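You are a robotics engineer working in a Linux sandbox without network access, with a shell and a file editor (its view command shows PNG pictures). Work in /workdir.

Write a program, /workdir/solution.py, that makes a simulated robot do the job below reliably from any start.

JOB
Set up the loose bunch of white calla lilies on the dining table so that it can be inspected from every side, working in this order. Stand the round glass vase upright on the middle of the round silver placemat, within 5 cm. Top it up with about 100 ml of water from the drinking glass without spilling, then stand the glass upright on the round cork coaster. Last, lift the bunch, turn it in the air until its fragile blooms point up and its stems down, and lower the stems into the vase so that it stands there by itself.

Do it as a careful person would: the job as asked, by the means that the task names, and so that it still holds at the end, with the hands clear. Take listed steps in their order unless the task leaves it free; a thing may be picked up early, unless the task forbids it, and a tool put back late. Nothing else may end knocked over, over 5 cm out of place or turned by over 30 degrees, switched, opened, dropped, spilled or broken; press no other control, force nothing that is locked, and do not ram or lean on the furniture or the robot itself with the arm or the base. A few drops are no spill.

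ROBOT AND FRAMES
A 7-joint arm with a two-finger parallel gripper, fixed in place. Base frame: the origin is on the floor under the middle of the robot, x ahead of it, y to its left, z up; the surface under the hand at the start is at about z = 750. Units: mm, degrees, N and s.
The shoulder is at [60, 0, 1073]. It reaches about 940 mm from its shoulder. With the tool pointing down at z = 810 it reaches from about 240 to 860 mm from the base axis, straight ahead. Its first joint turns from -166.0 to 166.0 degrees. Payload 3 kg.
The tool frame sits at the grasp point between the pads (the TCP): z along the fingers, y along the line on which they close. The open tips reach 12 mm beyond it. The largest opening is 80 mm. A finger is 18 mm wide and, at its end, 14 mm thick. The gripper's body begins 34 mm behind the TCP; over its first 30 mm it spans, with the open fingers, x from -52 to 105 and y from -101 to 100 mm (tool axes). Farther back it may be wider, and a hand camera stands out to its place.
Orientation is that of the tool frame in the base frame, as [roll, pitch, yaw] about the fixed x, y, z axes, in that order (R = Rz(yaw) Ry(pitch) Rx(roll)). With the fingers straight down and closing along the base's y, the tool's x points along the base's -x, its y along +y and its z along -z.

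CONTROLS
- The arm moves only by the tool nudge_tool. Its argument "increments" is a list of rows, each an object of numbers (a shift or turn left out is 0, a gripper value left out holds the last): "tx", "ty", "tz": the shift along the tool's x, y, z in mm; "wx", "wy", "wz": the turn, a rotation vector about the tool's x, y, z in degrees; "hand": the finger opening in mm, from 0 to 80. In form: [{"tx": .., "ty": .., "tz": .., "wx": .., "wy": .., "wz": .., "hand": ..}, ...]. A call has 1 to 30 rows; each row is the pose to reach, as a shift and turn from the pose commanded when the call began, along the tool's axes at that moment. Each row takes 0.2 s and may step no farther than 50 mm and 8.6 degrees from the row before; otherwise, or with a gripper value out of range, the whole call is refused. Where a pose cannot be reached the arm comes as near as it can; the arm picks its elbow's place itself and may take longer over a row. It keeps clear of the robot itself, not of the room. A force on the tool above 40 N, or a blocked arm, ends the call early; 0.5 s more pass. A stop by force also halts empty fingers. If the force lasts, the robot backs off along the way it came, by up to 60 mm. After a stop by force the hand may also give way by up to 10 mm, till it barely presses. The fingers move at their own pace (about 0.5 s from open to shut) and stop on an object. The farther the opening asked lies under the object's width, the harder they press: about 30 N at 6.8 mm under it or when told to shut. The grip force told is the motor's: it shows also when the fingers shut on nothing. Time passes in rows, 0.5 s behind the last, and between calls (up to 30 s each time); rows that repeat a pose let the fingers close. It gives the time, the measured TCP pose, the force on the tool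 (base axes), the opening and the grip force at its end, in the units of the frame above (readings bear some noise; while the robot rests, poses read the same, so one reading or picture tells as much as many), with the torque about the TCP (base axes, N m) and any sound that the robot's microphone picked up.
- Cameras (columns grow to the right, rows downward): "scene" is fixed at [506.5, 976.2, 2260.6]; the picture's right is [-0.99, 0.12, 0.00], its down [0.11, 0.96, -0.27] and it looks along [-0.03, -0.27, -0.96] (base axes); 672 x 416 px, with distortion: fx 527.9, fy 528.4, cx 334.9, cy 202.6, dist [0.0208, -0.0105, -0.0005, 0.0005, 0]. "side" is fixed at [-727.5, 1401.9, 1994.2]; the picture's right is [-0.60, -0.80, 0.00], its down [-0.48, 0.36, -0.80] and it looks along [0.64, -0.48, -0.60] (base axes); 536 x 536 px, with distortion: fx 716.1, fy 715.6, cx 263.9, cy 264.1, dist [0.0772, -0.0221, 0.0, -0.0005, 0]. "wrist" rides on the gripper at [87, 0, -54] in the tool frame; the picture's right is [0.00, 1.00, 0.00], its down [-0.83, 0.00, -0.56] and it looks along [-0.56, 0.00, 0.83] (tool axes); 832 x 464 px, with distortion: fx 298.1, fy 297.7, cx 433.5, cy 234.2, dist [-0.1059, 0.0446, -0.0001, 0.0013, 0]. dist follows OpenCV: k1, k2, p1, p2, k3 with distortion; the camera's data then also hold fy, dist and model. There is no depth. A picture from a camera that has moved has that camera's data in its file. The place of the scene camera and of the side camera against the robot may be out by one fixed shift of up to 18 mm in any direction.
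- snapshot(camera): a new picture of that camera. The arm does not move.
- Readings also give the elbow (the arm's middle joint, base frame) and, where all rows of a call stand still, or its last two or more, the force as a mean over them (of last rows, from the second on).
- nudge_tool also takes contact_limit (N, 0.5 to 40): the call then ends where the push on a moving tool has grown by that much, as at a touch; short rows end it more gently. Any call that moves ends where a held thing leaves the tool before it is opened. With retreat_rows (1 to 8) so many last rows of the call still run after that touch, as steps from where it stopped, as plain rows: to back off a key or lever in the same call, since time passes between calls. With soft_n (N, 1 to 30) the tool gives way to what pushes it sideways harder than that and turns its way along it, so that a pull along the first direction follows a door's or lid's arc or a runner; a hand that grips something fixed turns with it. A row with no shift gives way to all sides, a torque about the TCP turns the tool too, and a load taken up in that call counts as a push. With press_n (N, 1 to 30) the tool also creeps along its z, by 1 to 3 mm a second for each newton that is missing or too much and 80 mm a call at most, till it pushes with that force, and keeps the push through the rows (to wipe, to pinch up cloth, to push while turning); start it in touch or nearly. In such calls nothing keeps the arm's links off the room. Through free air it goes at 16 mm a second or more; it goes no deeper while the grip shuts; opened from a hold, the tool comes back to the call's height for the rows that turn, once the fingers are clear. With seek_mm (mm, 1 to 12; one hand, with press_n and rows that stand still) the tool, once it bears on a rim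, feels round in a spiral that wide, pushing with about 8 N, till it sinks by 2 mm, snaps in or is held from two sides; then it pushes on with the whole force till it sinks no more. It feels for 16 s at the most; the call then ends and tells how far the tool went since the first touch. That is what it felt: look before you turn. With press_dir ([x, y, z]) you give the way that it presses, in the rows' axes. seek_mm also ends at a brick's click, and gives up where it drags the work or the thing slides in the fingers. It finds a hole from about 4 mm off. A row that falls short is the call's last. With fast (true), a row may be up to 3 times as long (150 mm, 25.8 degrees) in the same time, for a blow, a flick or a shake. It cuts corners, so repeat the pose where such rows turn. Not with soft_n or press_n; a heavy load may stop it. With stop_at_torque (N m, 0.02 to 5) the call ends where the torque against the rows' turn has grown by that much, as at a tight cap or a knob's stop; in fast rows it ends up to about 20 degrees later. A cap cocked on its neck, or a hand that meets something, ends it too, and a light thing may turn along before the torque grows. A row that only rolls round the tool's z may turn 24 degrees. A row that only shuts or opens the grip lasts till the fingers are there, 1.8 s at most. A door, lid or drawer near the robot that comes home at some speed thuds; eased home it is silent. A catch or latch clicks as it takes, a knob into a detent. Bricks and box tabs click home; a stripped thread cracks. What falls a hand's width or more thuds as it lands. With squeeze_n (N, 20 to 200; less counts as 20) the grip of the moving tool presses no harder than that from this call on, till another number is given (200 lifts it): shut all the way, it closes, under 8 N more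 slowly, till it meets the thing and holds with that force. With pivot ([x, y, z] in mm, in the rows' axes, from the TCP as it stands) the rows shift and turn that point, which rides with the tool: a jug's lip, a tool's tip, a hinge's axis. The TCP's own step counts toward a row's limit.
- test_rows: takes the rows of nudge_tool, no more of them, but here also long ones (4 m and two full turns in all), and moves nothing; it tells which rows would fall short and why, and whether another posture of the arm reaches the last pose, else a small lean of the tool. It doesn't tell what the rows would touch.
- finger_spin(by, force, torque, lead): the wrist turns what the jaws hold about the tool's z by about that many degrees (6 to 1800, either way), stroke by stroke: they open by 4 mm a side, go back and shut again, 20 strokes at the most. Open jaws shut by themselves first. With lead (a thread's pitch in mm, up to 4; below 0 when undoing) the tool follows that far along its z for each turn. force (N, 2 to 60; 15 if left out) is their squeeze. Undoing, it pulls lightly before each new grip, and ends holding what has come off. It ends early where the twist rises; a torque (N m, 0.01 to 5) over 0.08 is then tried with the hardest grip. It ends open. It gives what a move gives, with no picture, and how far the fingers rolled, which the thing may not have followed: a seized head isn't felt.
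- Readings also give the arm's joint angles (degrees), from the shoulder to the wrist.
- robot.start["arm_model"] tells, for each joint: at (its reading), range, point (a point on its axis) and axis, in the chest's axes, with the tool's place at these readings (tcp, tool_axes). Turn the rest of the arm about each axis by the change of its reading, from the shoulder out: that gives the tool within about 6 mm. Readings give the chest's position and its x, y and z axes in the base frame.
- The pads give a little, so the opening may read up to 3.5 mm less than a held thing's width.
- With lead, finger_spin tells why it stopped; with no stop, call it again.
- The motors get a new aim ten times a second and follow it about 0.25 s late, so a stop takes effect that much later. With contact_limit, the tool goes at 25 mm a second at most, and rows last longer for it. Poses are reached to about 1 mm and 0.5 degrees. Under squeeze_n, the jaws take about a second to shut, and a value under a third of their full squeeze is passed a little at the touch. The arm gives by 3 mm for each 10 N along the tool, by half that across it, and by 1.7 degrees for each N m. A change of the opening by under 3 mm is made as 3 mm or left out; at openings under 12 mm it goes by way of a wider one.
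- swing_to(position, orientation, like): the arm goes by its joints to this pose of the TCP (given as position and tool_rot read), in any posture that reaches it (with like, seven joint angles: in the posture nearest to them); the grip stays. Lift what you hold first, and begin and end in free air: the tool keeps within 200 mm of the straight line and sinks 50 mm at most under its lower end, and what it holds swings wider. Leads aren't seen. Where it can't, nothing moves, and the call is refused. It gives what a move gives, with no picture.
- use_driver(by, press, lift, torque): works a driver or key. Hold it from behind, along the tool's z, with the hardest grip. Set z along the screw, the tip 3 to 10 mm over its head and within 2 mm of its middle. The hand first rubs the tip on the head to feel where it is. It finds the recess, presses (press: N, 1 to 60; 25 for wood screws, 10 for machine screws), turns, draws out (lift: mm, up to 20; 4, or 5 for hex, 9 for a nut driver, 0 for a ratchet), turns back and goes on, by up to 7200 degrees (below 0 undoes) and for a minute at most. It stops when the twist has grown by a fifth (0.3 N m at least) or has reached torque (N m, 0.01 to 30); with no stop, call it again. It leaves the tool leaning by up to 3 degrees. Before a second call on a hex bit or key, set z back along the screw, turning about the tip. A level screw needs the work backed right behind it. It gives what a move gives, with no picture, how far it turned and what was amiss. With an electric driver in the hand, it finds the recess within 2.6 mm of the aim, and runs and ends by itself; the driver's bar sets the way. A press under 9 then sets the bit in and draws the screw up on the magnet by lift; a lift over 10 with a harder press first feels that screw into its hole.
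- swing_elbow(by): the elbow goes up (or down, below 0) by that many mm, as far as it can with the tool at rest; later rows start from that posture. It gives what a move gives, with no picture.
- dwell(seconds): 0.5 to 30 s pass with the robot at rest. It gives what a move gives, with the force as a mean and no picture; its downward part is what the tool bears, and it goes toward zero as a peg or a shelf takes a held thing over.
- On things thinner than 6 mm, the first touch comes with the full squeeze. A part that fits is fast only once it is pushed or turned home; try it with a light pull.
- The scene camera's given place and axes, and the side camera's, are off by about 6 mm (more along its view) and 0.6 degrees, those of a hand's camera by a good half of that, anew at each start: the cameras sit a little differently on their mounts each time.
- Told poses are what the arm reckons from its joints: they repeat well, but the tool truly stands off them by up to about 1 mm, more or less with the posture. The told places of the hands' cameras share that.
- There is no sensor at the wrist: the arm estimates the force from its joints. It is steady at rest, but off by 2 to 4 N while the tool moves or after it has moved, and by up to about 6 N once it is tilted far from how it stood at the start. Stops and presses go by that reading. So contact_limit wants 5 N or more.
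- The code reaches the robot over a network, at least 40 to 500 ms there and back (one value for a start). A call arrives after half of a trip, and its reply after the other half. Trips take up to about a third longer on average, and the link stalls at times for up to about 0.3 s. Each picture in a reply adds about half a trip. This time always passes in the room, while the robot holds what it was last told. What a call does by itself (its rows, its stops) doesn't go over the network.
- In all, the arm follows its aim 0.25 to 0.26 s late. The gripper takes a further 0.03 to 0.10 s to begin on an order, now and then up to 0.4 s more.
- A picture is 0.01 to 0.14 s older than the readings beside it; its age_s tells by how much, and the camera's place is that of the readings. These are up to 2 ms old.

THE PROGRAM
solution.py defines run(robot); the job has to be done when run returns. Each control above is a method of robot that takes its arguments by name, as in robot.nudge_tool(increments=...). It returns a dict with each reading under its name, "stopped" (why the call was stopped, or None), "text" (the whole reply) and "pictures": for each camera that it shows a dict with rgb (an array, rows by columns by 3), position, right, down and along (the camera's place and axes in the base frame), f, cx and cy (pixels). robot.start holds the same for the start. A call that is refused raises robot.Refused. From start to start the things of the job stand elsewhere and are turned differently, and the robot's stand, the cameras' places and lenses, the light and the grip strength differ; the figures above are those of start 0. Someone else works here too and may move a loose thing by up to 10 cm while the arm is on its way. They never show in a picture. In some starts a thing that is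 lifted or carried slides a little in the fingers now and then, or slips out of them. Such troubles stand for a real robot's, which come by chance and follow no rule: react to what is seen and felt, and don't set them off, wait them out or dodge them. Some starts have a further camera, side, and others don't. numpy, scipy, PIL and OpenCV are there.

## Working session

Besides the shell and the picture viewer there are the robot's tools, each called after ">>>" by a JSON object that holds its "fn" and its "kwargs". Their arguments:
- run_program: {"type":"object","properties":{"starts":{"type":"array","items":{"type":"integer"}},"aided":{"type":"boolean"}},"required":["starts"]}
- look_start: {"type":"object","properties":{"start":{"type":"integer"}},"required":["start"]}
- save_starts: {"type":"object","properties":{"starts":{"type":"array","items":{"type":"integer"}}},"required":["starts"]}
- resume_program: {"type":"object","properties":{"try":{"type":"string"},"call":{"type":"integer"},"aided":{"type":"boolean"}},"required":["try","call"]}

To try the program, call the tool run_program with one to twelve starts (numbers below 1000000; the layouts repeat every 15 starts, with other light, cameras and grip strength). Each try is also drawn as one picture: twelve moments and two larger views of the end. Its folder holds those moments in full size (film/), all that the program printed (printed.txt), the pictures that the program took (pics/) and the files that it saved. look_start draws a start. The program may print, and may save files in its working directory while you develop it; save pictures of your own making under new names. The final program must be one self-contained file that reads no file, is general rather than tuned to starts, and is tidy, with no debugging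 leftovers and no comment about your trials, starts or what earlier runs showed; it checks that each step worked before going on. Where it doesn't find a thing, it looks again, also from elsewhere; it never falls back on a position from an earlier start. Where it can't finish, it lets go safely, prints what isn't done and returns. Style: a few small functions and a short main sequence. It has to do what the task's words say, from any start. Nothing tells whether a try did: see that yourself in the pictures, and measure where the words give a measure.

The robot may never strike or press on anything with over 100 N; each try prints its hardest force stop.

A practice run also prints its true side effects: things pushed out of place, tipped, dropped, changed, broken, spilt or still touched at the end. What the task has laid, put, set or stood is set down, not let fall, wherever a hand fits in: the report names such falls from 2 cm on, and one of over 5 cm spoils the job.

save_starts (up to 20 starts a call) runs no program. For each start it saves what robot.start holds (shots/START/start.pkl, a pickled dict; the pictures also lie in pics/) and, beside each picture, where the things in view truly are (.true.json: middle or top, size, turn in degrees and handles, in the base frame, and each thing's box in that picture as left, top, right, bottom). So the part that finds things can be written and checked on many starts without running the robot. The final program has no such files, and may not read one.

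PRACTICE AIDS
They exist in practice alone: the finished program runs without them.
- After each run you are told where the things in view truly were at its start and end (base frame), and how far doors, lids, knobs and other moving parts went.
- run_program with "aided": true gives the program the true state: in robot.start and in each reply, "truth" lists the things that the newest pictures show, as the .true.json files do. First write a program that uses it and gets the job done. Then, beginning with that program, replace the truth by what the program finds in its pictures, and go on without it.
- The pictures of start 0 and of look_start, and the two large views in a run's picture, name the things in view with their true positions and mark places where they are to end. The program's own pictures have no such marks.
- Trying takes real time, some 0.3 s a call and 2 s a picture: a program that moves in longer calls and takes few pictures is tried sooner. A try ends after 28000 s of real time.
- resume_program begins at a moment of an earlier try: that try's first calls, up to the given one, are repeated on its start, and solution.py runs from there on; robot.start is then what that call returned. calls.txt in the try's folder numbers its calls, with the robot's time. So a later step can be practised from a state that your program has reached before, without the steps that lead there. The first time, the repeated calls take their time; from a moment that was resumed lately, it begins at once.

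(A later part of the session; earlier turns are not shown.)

View /workdir/dev/m_scene.png

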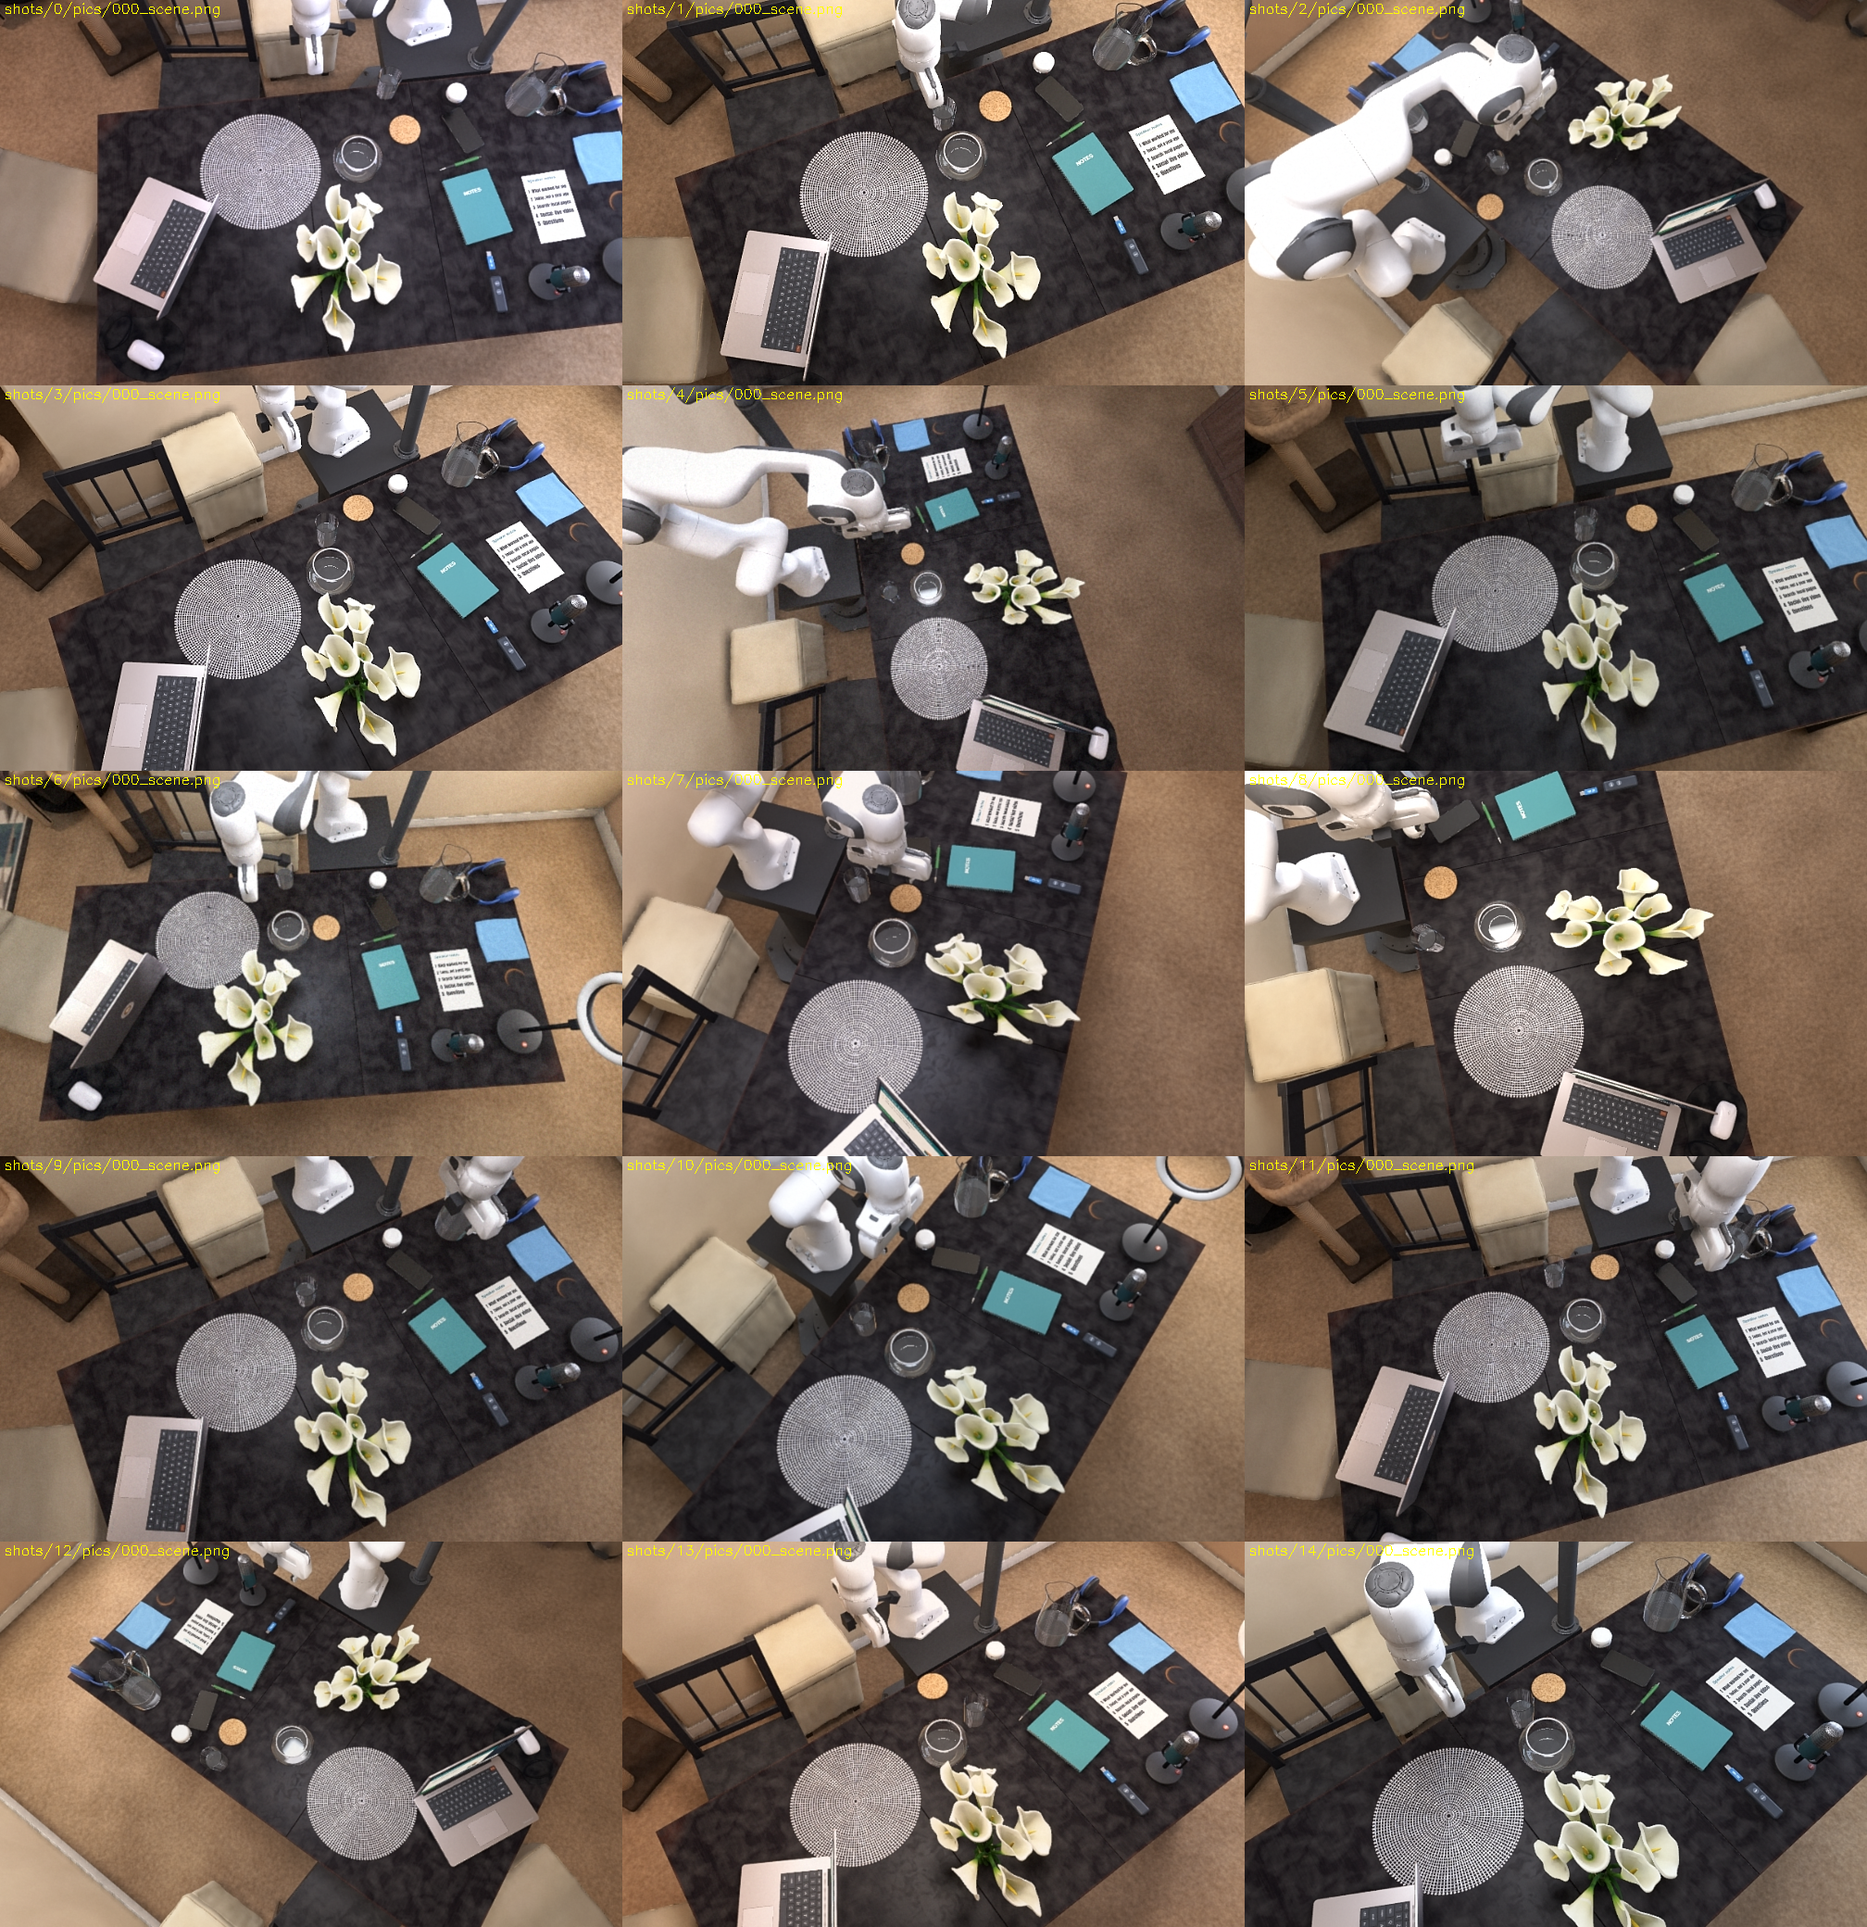

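View /workdir/dev/m_side.png

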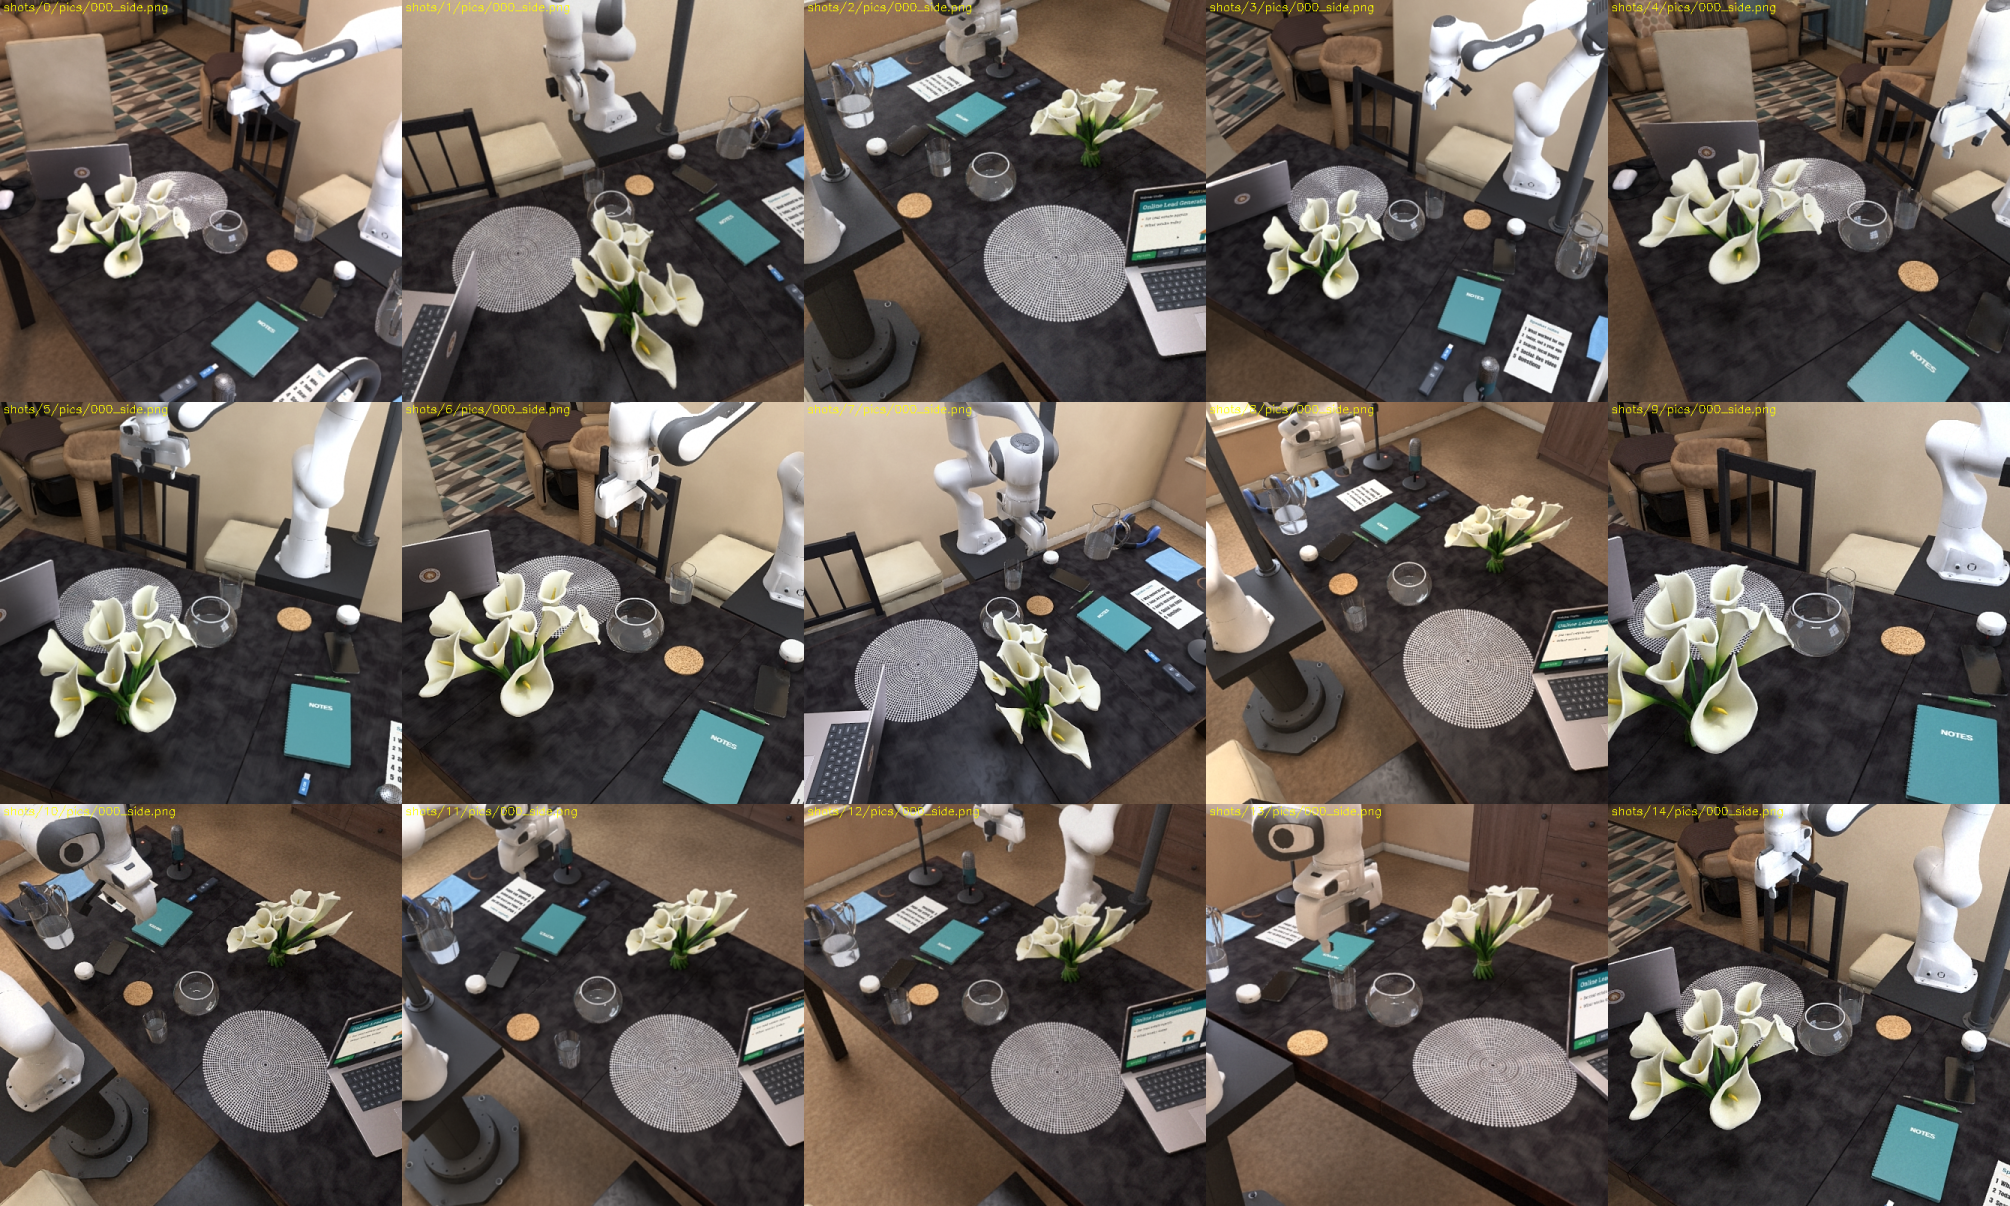

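View /workdir/dev/m_wrist.png

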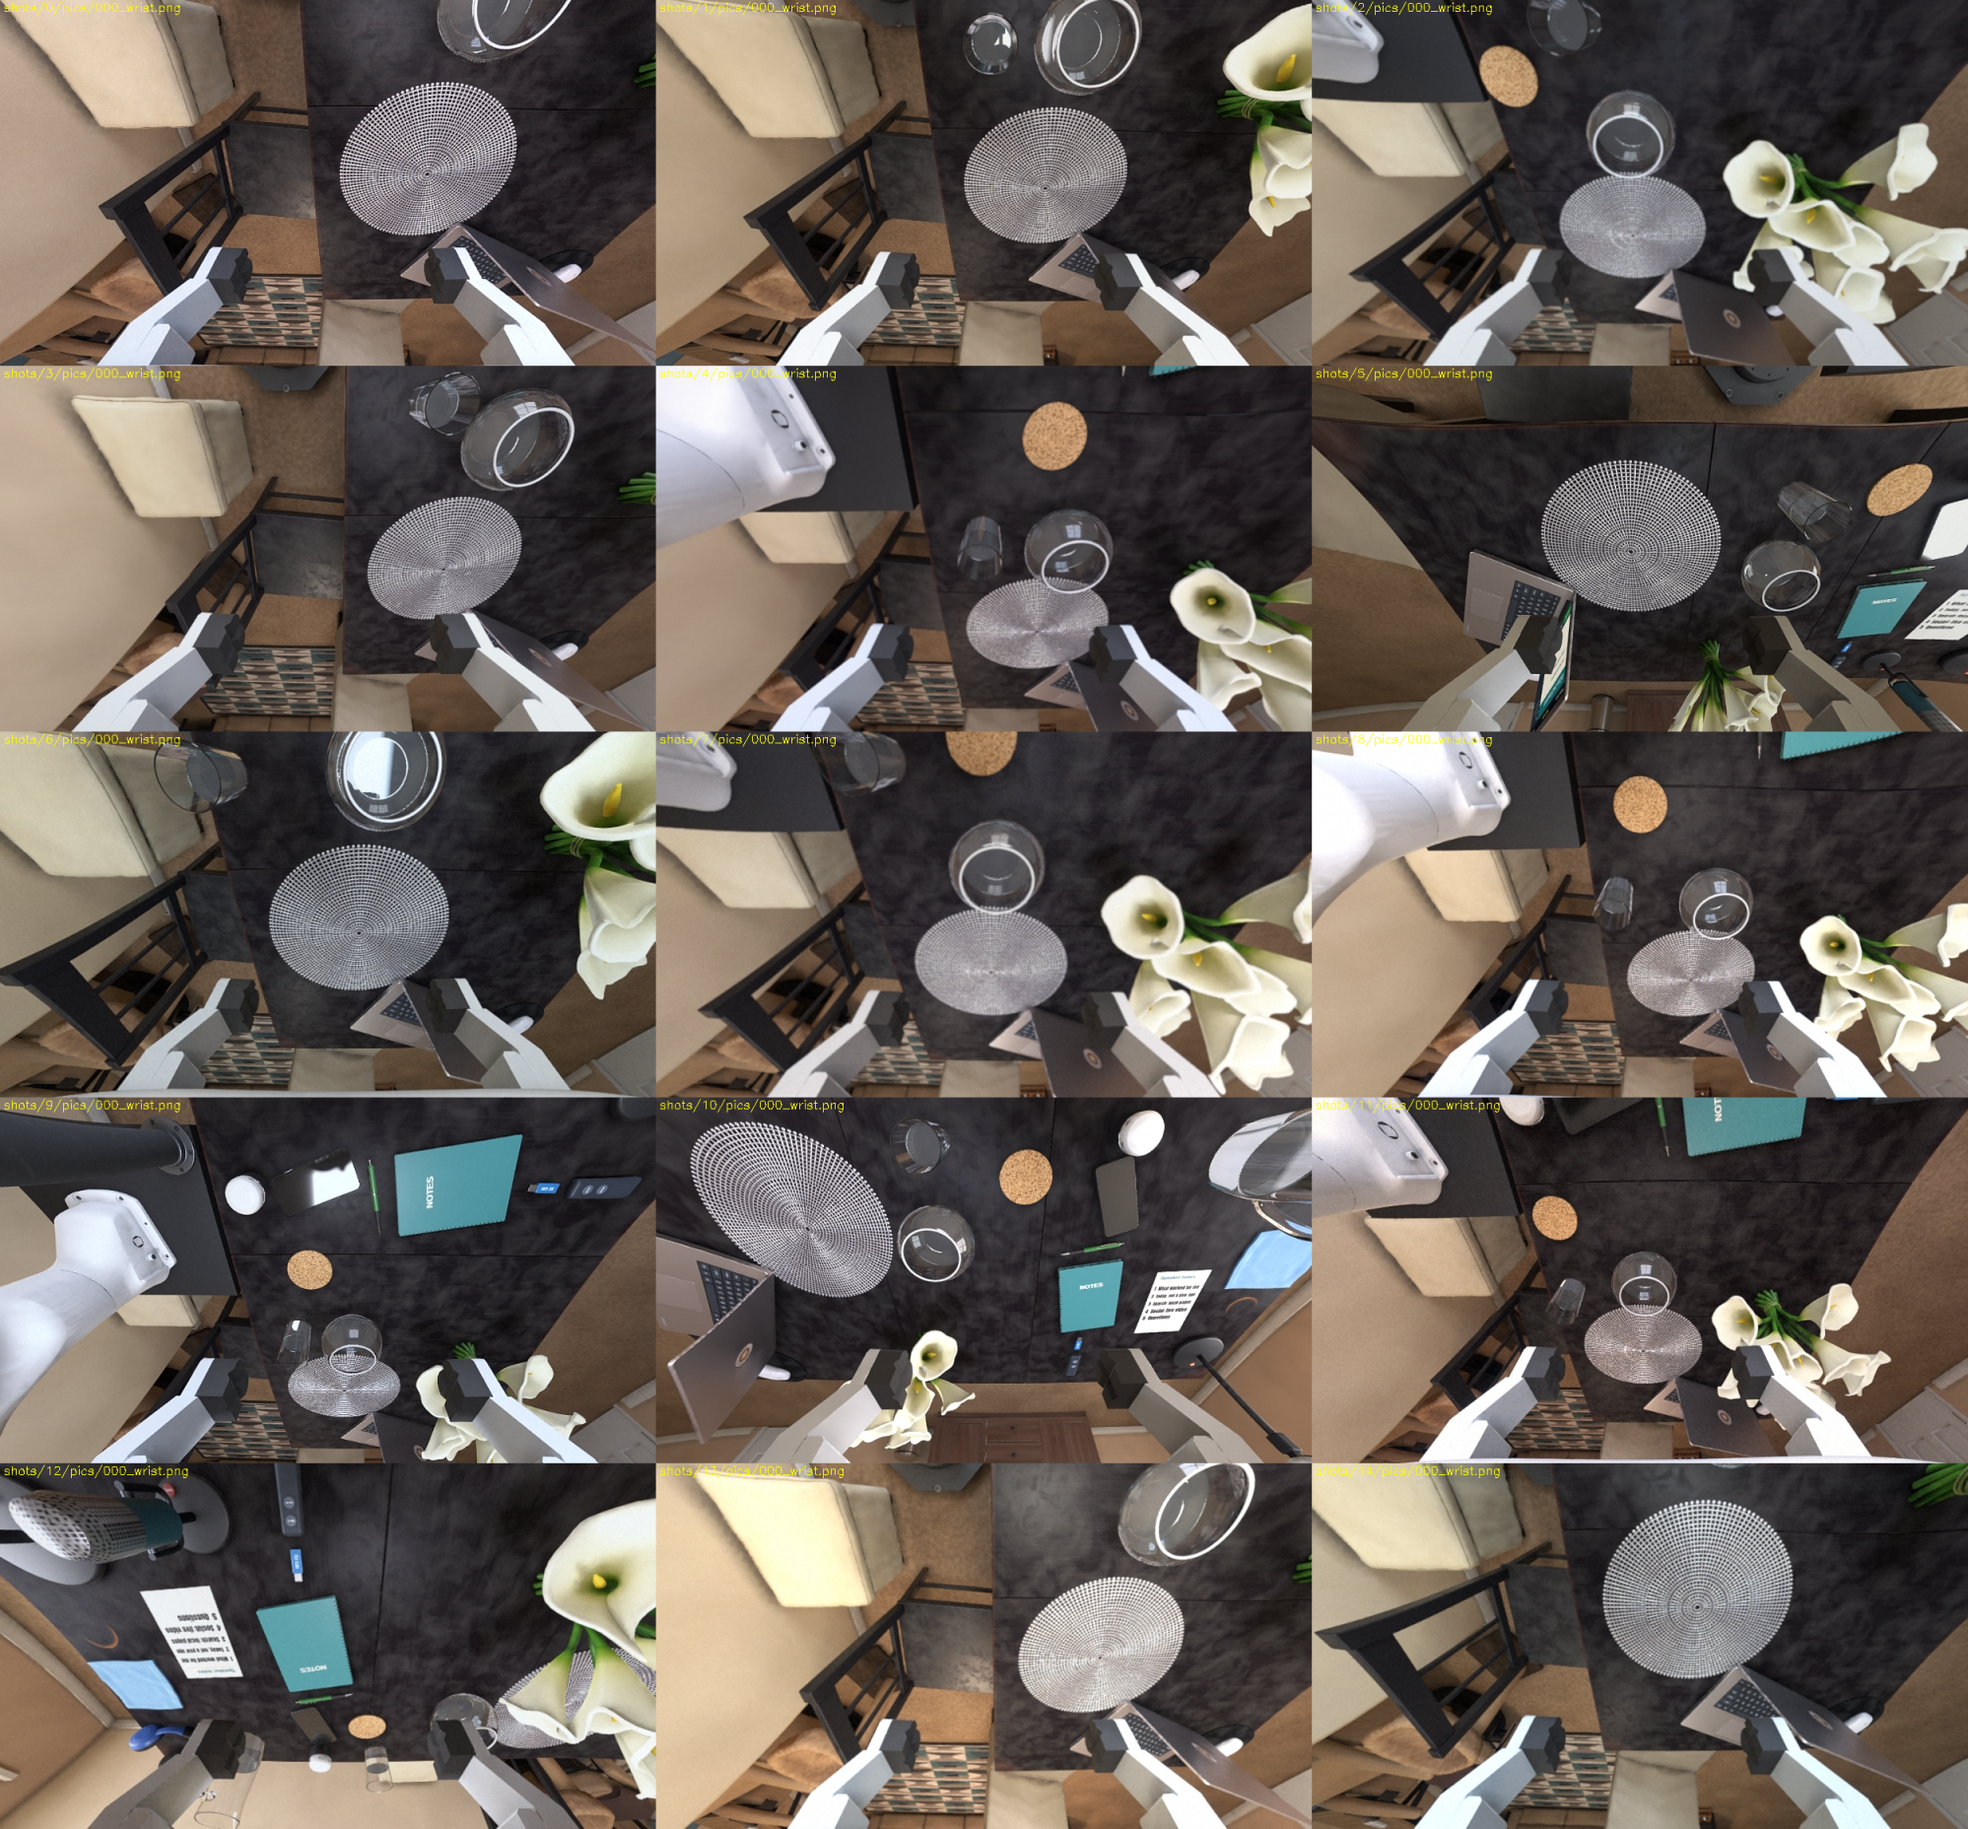

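```bash
cd /workdir; cat > dev/crop.py <<'E'
import cv2, json, numpy as np
def crop(i,cam,name,size=480,pad=10):
    t=json.load(open(f'shots/{i}/pics/000_{cam}.true.json'))
    b=[x for x in t['things'] if x['name']==name and 'box' in x][0]['box']
    im=cv2.imread(f'shots/{i}/pics/000_{cam}.png')
    cx,cy=(b[0]+b[2])/2,(b[1]+b[3])/2; r=max(b[2]-b[0],b[3]-b[1])/2+pad
    s=size/(2*r)
    M=np.array([[s,0,size/2-s*cx],[0,s,size/2-s*cy]])
    o=cv2.warpAffine(im,M,(size,size),flags=cv2.INTER_CUBIC)
    return (255*(o/255.)**0.7).astype(np.uint8)
a=np.hstack([crop(2,'side','calla lily bunch'),crop(13,'side','calla lily bunch'),crop(8,'side','calla lily bunch')])
b=np.hstack([crop(13,'side','glass vase'),crop(9,'side','glass vase'),crop(3,'wrist','glass vase')])
c=np.hstack([crop(13,'side','drinking glass'),crop(2,'side','drinking glass'),crop(5,'wrist','drinking glass')])
cv2.imwrite('dev/crops.png',np.vstack([a,b,c]))
E
python3 dev/crop.py
```

```text
(no output)
```

View /workdir/dev/crops.png

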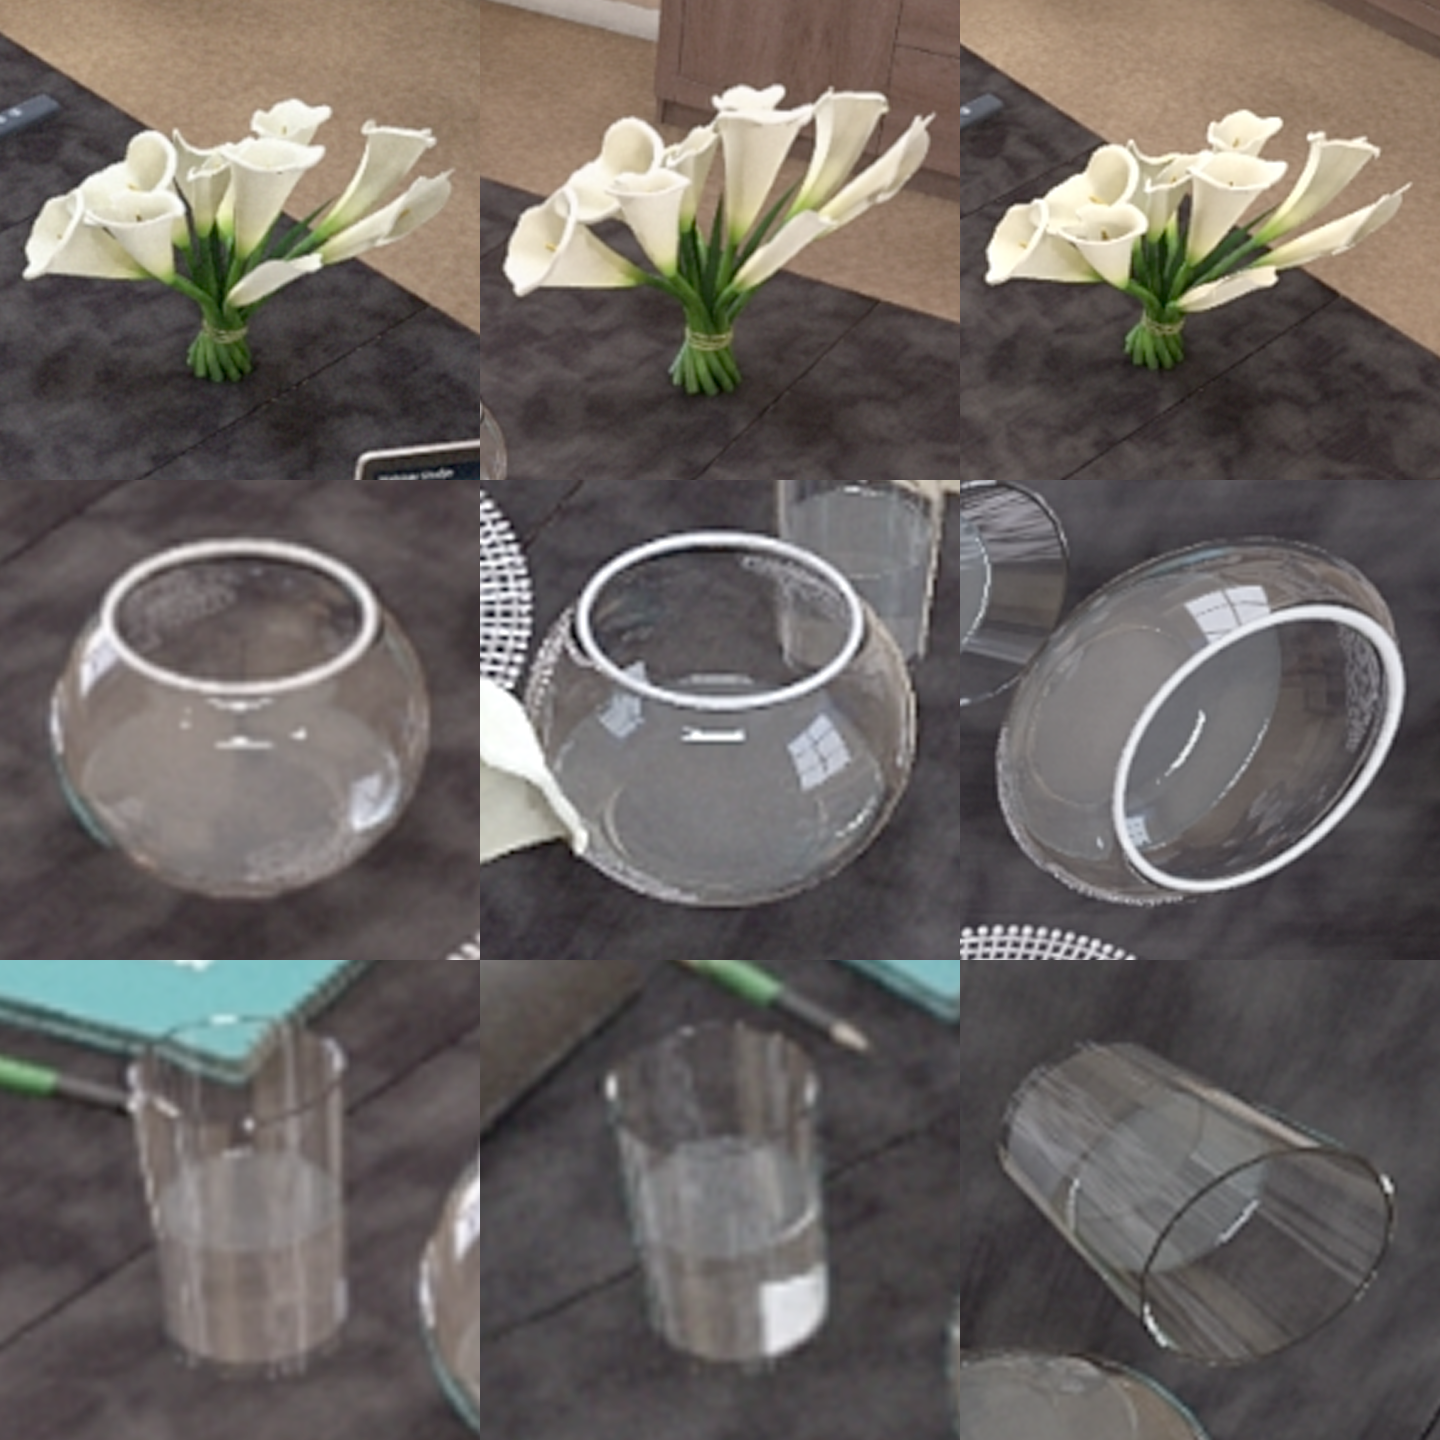

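```bash
cd /workdir; cat > dev/kin.py <<'E'
import numpy as np
import cv2
from scipy.spatial.transform import Rotation as Rot

UP = np.array([0., 0., 1.])

def unit(v):
    v = np.asarray(v, float)
    return v / np.linalg.norm(v)

def turn(axis, deg):
    return cv2.Rodrigues(np.asarray(axis, float) * np.radians(deg))[0]

def rotvec(R):
    return Rot.from_matrix(R).as_rotvec()

def heading(deg):
    return np.array([np.cos(np.radians(deg)), np.sin(np.radians(deg)), 0.])

def tool_axes(az, dip, roll=0.):
    """z points along az, dip degrees under the horizon; roll 0 has the camera on top."""
    u = heading(az); d = np.radians(dip)
    z = u*np.cos(d) - UP*np.sin(d)
    x = u*np.sin(d) + UP*np.cos(d)
    return np.column_stack([x, np.cross(z, x), z]) @ turn(UP, roll)

class Kin:
    def __init__(self, start):
        m = start['arm_model']
        C = np.array(start['chest axes']).T; o = np.array(start['chest position'])
        self.at = np.array(m['at']); self.lo, self.hi = np.array(m['range']).T
        self.pt = np.array(m['point']) @ C.T + o
        self.ax = np.array([unit(C @ a) for a in m['axis']])
        self.p0 = C @ m['tcp'] + o
        self.R0 = Rot.from_matrix(C @ np.array(m['tool_axes']).T).as_matrix()
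    def chain(self, q):
        R, t = np.eye(3), np.zeros(3); pts=[]; axs=[]; fr=[]
        for i in range(7):
            pts.append(R @ self.pt[i] + t); axs.append(R @ self.ax[i])
            Ri = turn(self.ax[i], q[i]-self.at[i])
            t = t + R @ (self.pt[i] - Ri @ self.pt[i]); R = R @ Ri
            fr.append((R,t))
        return R @ self.p0 + t, R @ self.R0, np.array(pts), np.array(axs), fr
    def fk(self, q):
        return self.chain(q)[:2]
    def ik(self, p, R, q0, iters=100, bias=None):
        q = np.array(q0, float)
        for k in range(iters):
            pc, Rc, pts, axs, _ = self.chain(q)
            e = np.r_[(p-pc)/300., rotvec(R @ Rc.T)]
            if np.abs(e).max() < 3e-4 and (bias is None or k>iters//2): return q
            J = np.vstack([np.cross(axs, pc-pts).T/300., axs.T])
            Jp = J.T @ np.linalg.inv(J@J.T + 1e-3*np.eye(6))
            dq = Jp @ e
            if bias is not None and k<=iters//2:
                dq += (np.eye(7)-Jp@J) @ (0.3*np.radians(bias-q))
            dq = np.degrees(dq); m=np.abs(dq).max()
            if m>15: dq*=15/m
            q = np.clip(q+dq, self.lo+2, self.hi-2)
        return None

def pose_of(r):
    return np.array(r['position'],float), Rot.from_euler('xyz', r['tool_rot'], degrees=True).as_matrix()

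def rows_to(p0,R0,poses,hand=None):
    rows=[]
    for p,R in poses:
        t=R0.T@(p-p0); w=np.degrees(rotvec(R0.T@R))
        row=dict(zip(('tx','ty','tz','wx','wy','wz'),map(float,np.r_[t,w])))
        if hand is not None: row['hand']=float(hand)
        rows.append(row)
    return rows

def line(p0,R0,p1,R1,step=30.,ang=6.):
    w=rotvec(R1@R0.T)
    n=int(max(1,np.ceil(np.linalg.norm(p1-p0)/step),np.ceil(np.degrees(np.linalg.norm(w))/ang)))
    return [(p0+(p1-p0)*k/n, Rot.from_rotvec(w*k/n).as_matrix()@R0) for k in range(1,n+1)]

class Bot:
    def __init__(self, robot):
        self.robot=robot; self.last=robot.start; self.kin=Kin(robot.start)
    @property
    def pose(self): return pose_of(self.last)
    @property
    def q(self): return np.array(self.last['joint angles'])
    def follow(self, poses, hand=None, **kw):
        for i in range(0,len(poses),30):
            p0,R0=self.pose
            self.last=self.robot.nudge_tool(increments=rows_to(p0,R0,poses[i:i+30],hand),**kw)
            if self.last['stopped']:
                print('STOPPED',self.last['stopped']); return False
        return True
    def move(self,p,R=None,step=30.,ang=6.,**kw):
        p0,R0=self.pose
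        return self.follow(line(p0,R0,np.array(p,float),R0 if R is None else R,step,ang),**kw)
    def swing(self,p,R,like=None):
        kw={} if like is None else {'like':[float(x) for x in like]}
        self.last=self.robot.swing_to(position=[float(x) for x in p],orientation=[float(x) for x in Rot.from_matrix(R).as_euler('xyz',degrees=True)],**kw)
    def grip(self,w,n=1,**kw):
        self.last=self.robot.nudge_tool(increments=[{'hand':float(w)}]*n,**kw)
    def snap(self,cam='wrist'):
        return self.robot.snapshot(camera=cam)['pictures'][cam]
    def say(self,tag=''):
        r=self.last
        print(tag,'t',r['time'],'p',r['position'],'rot',r['tool_rot'],'q',r['joint angles'],'F',r['force'],'M',r['moment'],'gap',r['finger_gap'],r['grip_force'])
E
cat > dev/e1.py <<'E'
import time
def run(robot):
    b=Bot(robot)
    print([k for k in robot.start]); print(dir(robot))
    t=time.time()
    p,R=b.pose
    b.move(p+[0,0,60]); print(b.last['text']); print([k for k in b.last], list(b.last['pictures'])); print('real',time.time()-t); t=time.time()
    r=robot.snapshot(camera='wrist'); print(r['text']); print([k for k in r]); print('real',time.time()-t)
    r=robot.test_rows(increments=[{'tx':-300},{'tx':-700}]); print(r)
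    for k in range(4):
        b.last=robot.dwell(seconds=2); b.say('dwell')
    print(b.last['text'])
    for d in ([0,0,20],[0,0,-20],[0,0,20],[0,0,-20],[20,0,0],[-20,0,0],[0,0,20],[0,0,20],[0,0,3],[0,0,-3]):
        b.move(b.pose[0]+d); b.say(str(d))
        b.last=robot.dwell(seconds=2); b.say('   dwell')
    b.move([100,450,1200],tool_axes(90,90,180)); b.say('moved'); print(b.kin.fk(b.q))
    b.move([100,500,1150],tool_axes(90,30,180)); b.say('moved'); print(b.kin.fk(b.q))
    b.swing([100,550,1100],tool_axes(90,0,0)); b.say('swung'); print(b.last['text']); print(b.kin.fk(b.q))
    b.snap('scene'); b.snap('side'); b.snap('wrist')
E
cat dev/kin.py dev/e1.py > solution.py
```

```text
(no output)
```

>>> {"fn": "run_program", "kwargs": {"starts": [0], "aided": true}}

```text
start 0: the program crashed; ended at 51 s after 30 calls; force stops 0; side effects: none; picture: runs/002_start0/film.png
truly, at the start (base frame, mm): glass vase middle [310.0, 500.0, 805.0], turned -90.0 degrees; round placemat middle [616.0, 484.0, 751.0], turned -90.0 degrees; drinking glass middle [178.0, 259.0, 805.0], turned -179.0 degrees; cork coaster middle [136.0, 401.0, 753.0], turned -156.0 degrees; calla lily bunch middle [399.0, 842.0, 903.0], turned -90.0 degrees; glass vase top [310.0, 500.0, 757.0], turned -90.0 degrees
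truly, at the end (base frame, mm): glass vase middle [310.0, 500.0, 805.0], turned -90.0 degrees; round placemat middle [616.0, 484.0, 751.0], turned -90.0 degrees; drinking glass middle [178.0, 259.0, 805.0], turned -179.0 degrees; cork coaster middle [136.0, 401.0, 753.0], turned -156.0 degrees; calla lily bunch middle [399.0, 842.0, 903.0], turned -90.0 degrees; glass vase top [310.0, 500.0, 757.0], turned -90.0 degrees; pen middle [-20.0, 535.0, 755.0], turned 12.0 degrees; dial middle [-40.0, 310.0, 798.0], turned to 0.0 degrees (shut 0.0, open 355.0); mobile phone middle [-50.0, 425.0, 754.0], turned -159.0 degrees; kitchen timer middle [-40.0, 310.0, 767.0], turned 180.0 degrees
truly, parts that move: dial turns from 0 (shut) to 355 (open) degrees: 0 at the start, 0 to 0 on the way, 0 at the end
] rot [180.0, 0.0, 179.9] q [35.1, -15.5, 2.8, 112.0, 0.7, 83.5, 37.8] F [0.5, -0.7, -1.4] M [-0.22, -0.28, -0.02] gap 80.0 0.0
[0, 0, -3] t 42.2 p [432.0, 294.2, 1228.1] rot [180.0, 0.0, 179.9] q [35.1, -15.5, 2.8, 112.4, 0.7, 83.1, 37.8] F [0.5, -0.6, -1.1] M [-0.24, -0.25, -0.04] gap 80.0 0.2
   dwell t 44.8 p [432.0, 294.2, 1228.3] rot [180.0, 0.0, 179.9] q [35.1, -15.5, 2.8, 112.4, 0.7, 83.1, 37.8] F [0.5, -0.6, -1.2] M [-0.27, -0.26, -0.03] gap 80.0 0.1
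moved t 48.5 p [99.8, 449.7, 1199.5] rot [-179.8, -0.1, -89.9] q [63.4, -20.9, 18.3, 120.5, 6.3, 79.5, -10.8] F [1.1, -1.0, 0.6] M [0.04, -0.05, -0.01] gap 80.0 0.0
(array([  99.56675818,  450.19164228, 1199.74718666]), array([[ 3.33942940e-03, -9.99986186e-01,  4.05898211e-03],
       [-9.99994039e-01, -3.34296296e-03, -8.64080391e-04],
       [ 8.77637482e-04, -4.05607238e-03, -9.99991389e-01]]))
moved t 51.3 p [99.6, 500.1, 1149.7] rot [179.8, 60.1, -90.2] q [115.9, -25.1, -20.6, 156.3, 37.5, -16.9, -40.3] F [1.3, -0.9, 0.0] M [0.06, -0.25, 0.35] gap 80.0 0.0
(array([  99.16550321,  500.31561332, 1149.4425328 ]), array([[ 3.42992182e-04, -9.99994222e-01, -3.38207629e-03],
       [-4.99356168e-01, -3.10149448e-03,  8.66391250e-01],
       [-8.66396733e-01,  1.39169523e-03, -4.99354347e-01]]))
Traceback (most recent call last):
  File "solution.py", line 123, in run
    b.swing([100,550,1100],tool_axes(90,0,0)); b.say('swung'); print(b.last['text']); print(b.kin.fk(b.q))
    ~~~~~~~^^^^^^^^^^^^^^^^^^^^^^^^^^^^^^^^^^
  File "solution.py", line 98, in swing
    self.last=self.robot.swing_to(position=[float(x) for x in p],orientation=[float(x) for x in Rot.from_matrix(R).as_euler('xyz',degrees=True)],**kw)
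              ~~~~~~~~~~~~~~~~~~~^^^^^^^^^^^^^^^^^^^^^^^^^^^^^^^^^^^^^^^^^^^^^^^^^^^^^^^^^^^^^^^^^^^^^^^^^^^^^^^^^^^^^^^^^^^^^^^^^^^^^^^^^^^^^^^^^^^^^
Refused: it found no way there; nothing moved
```

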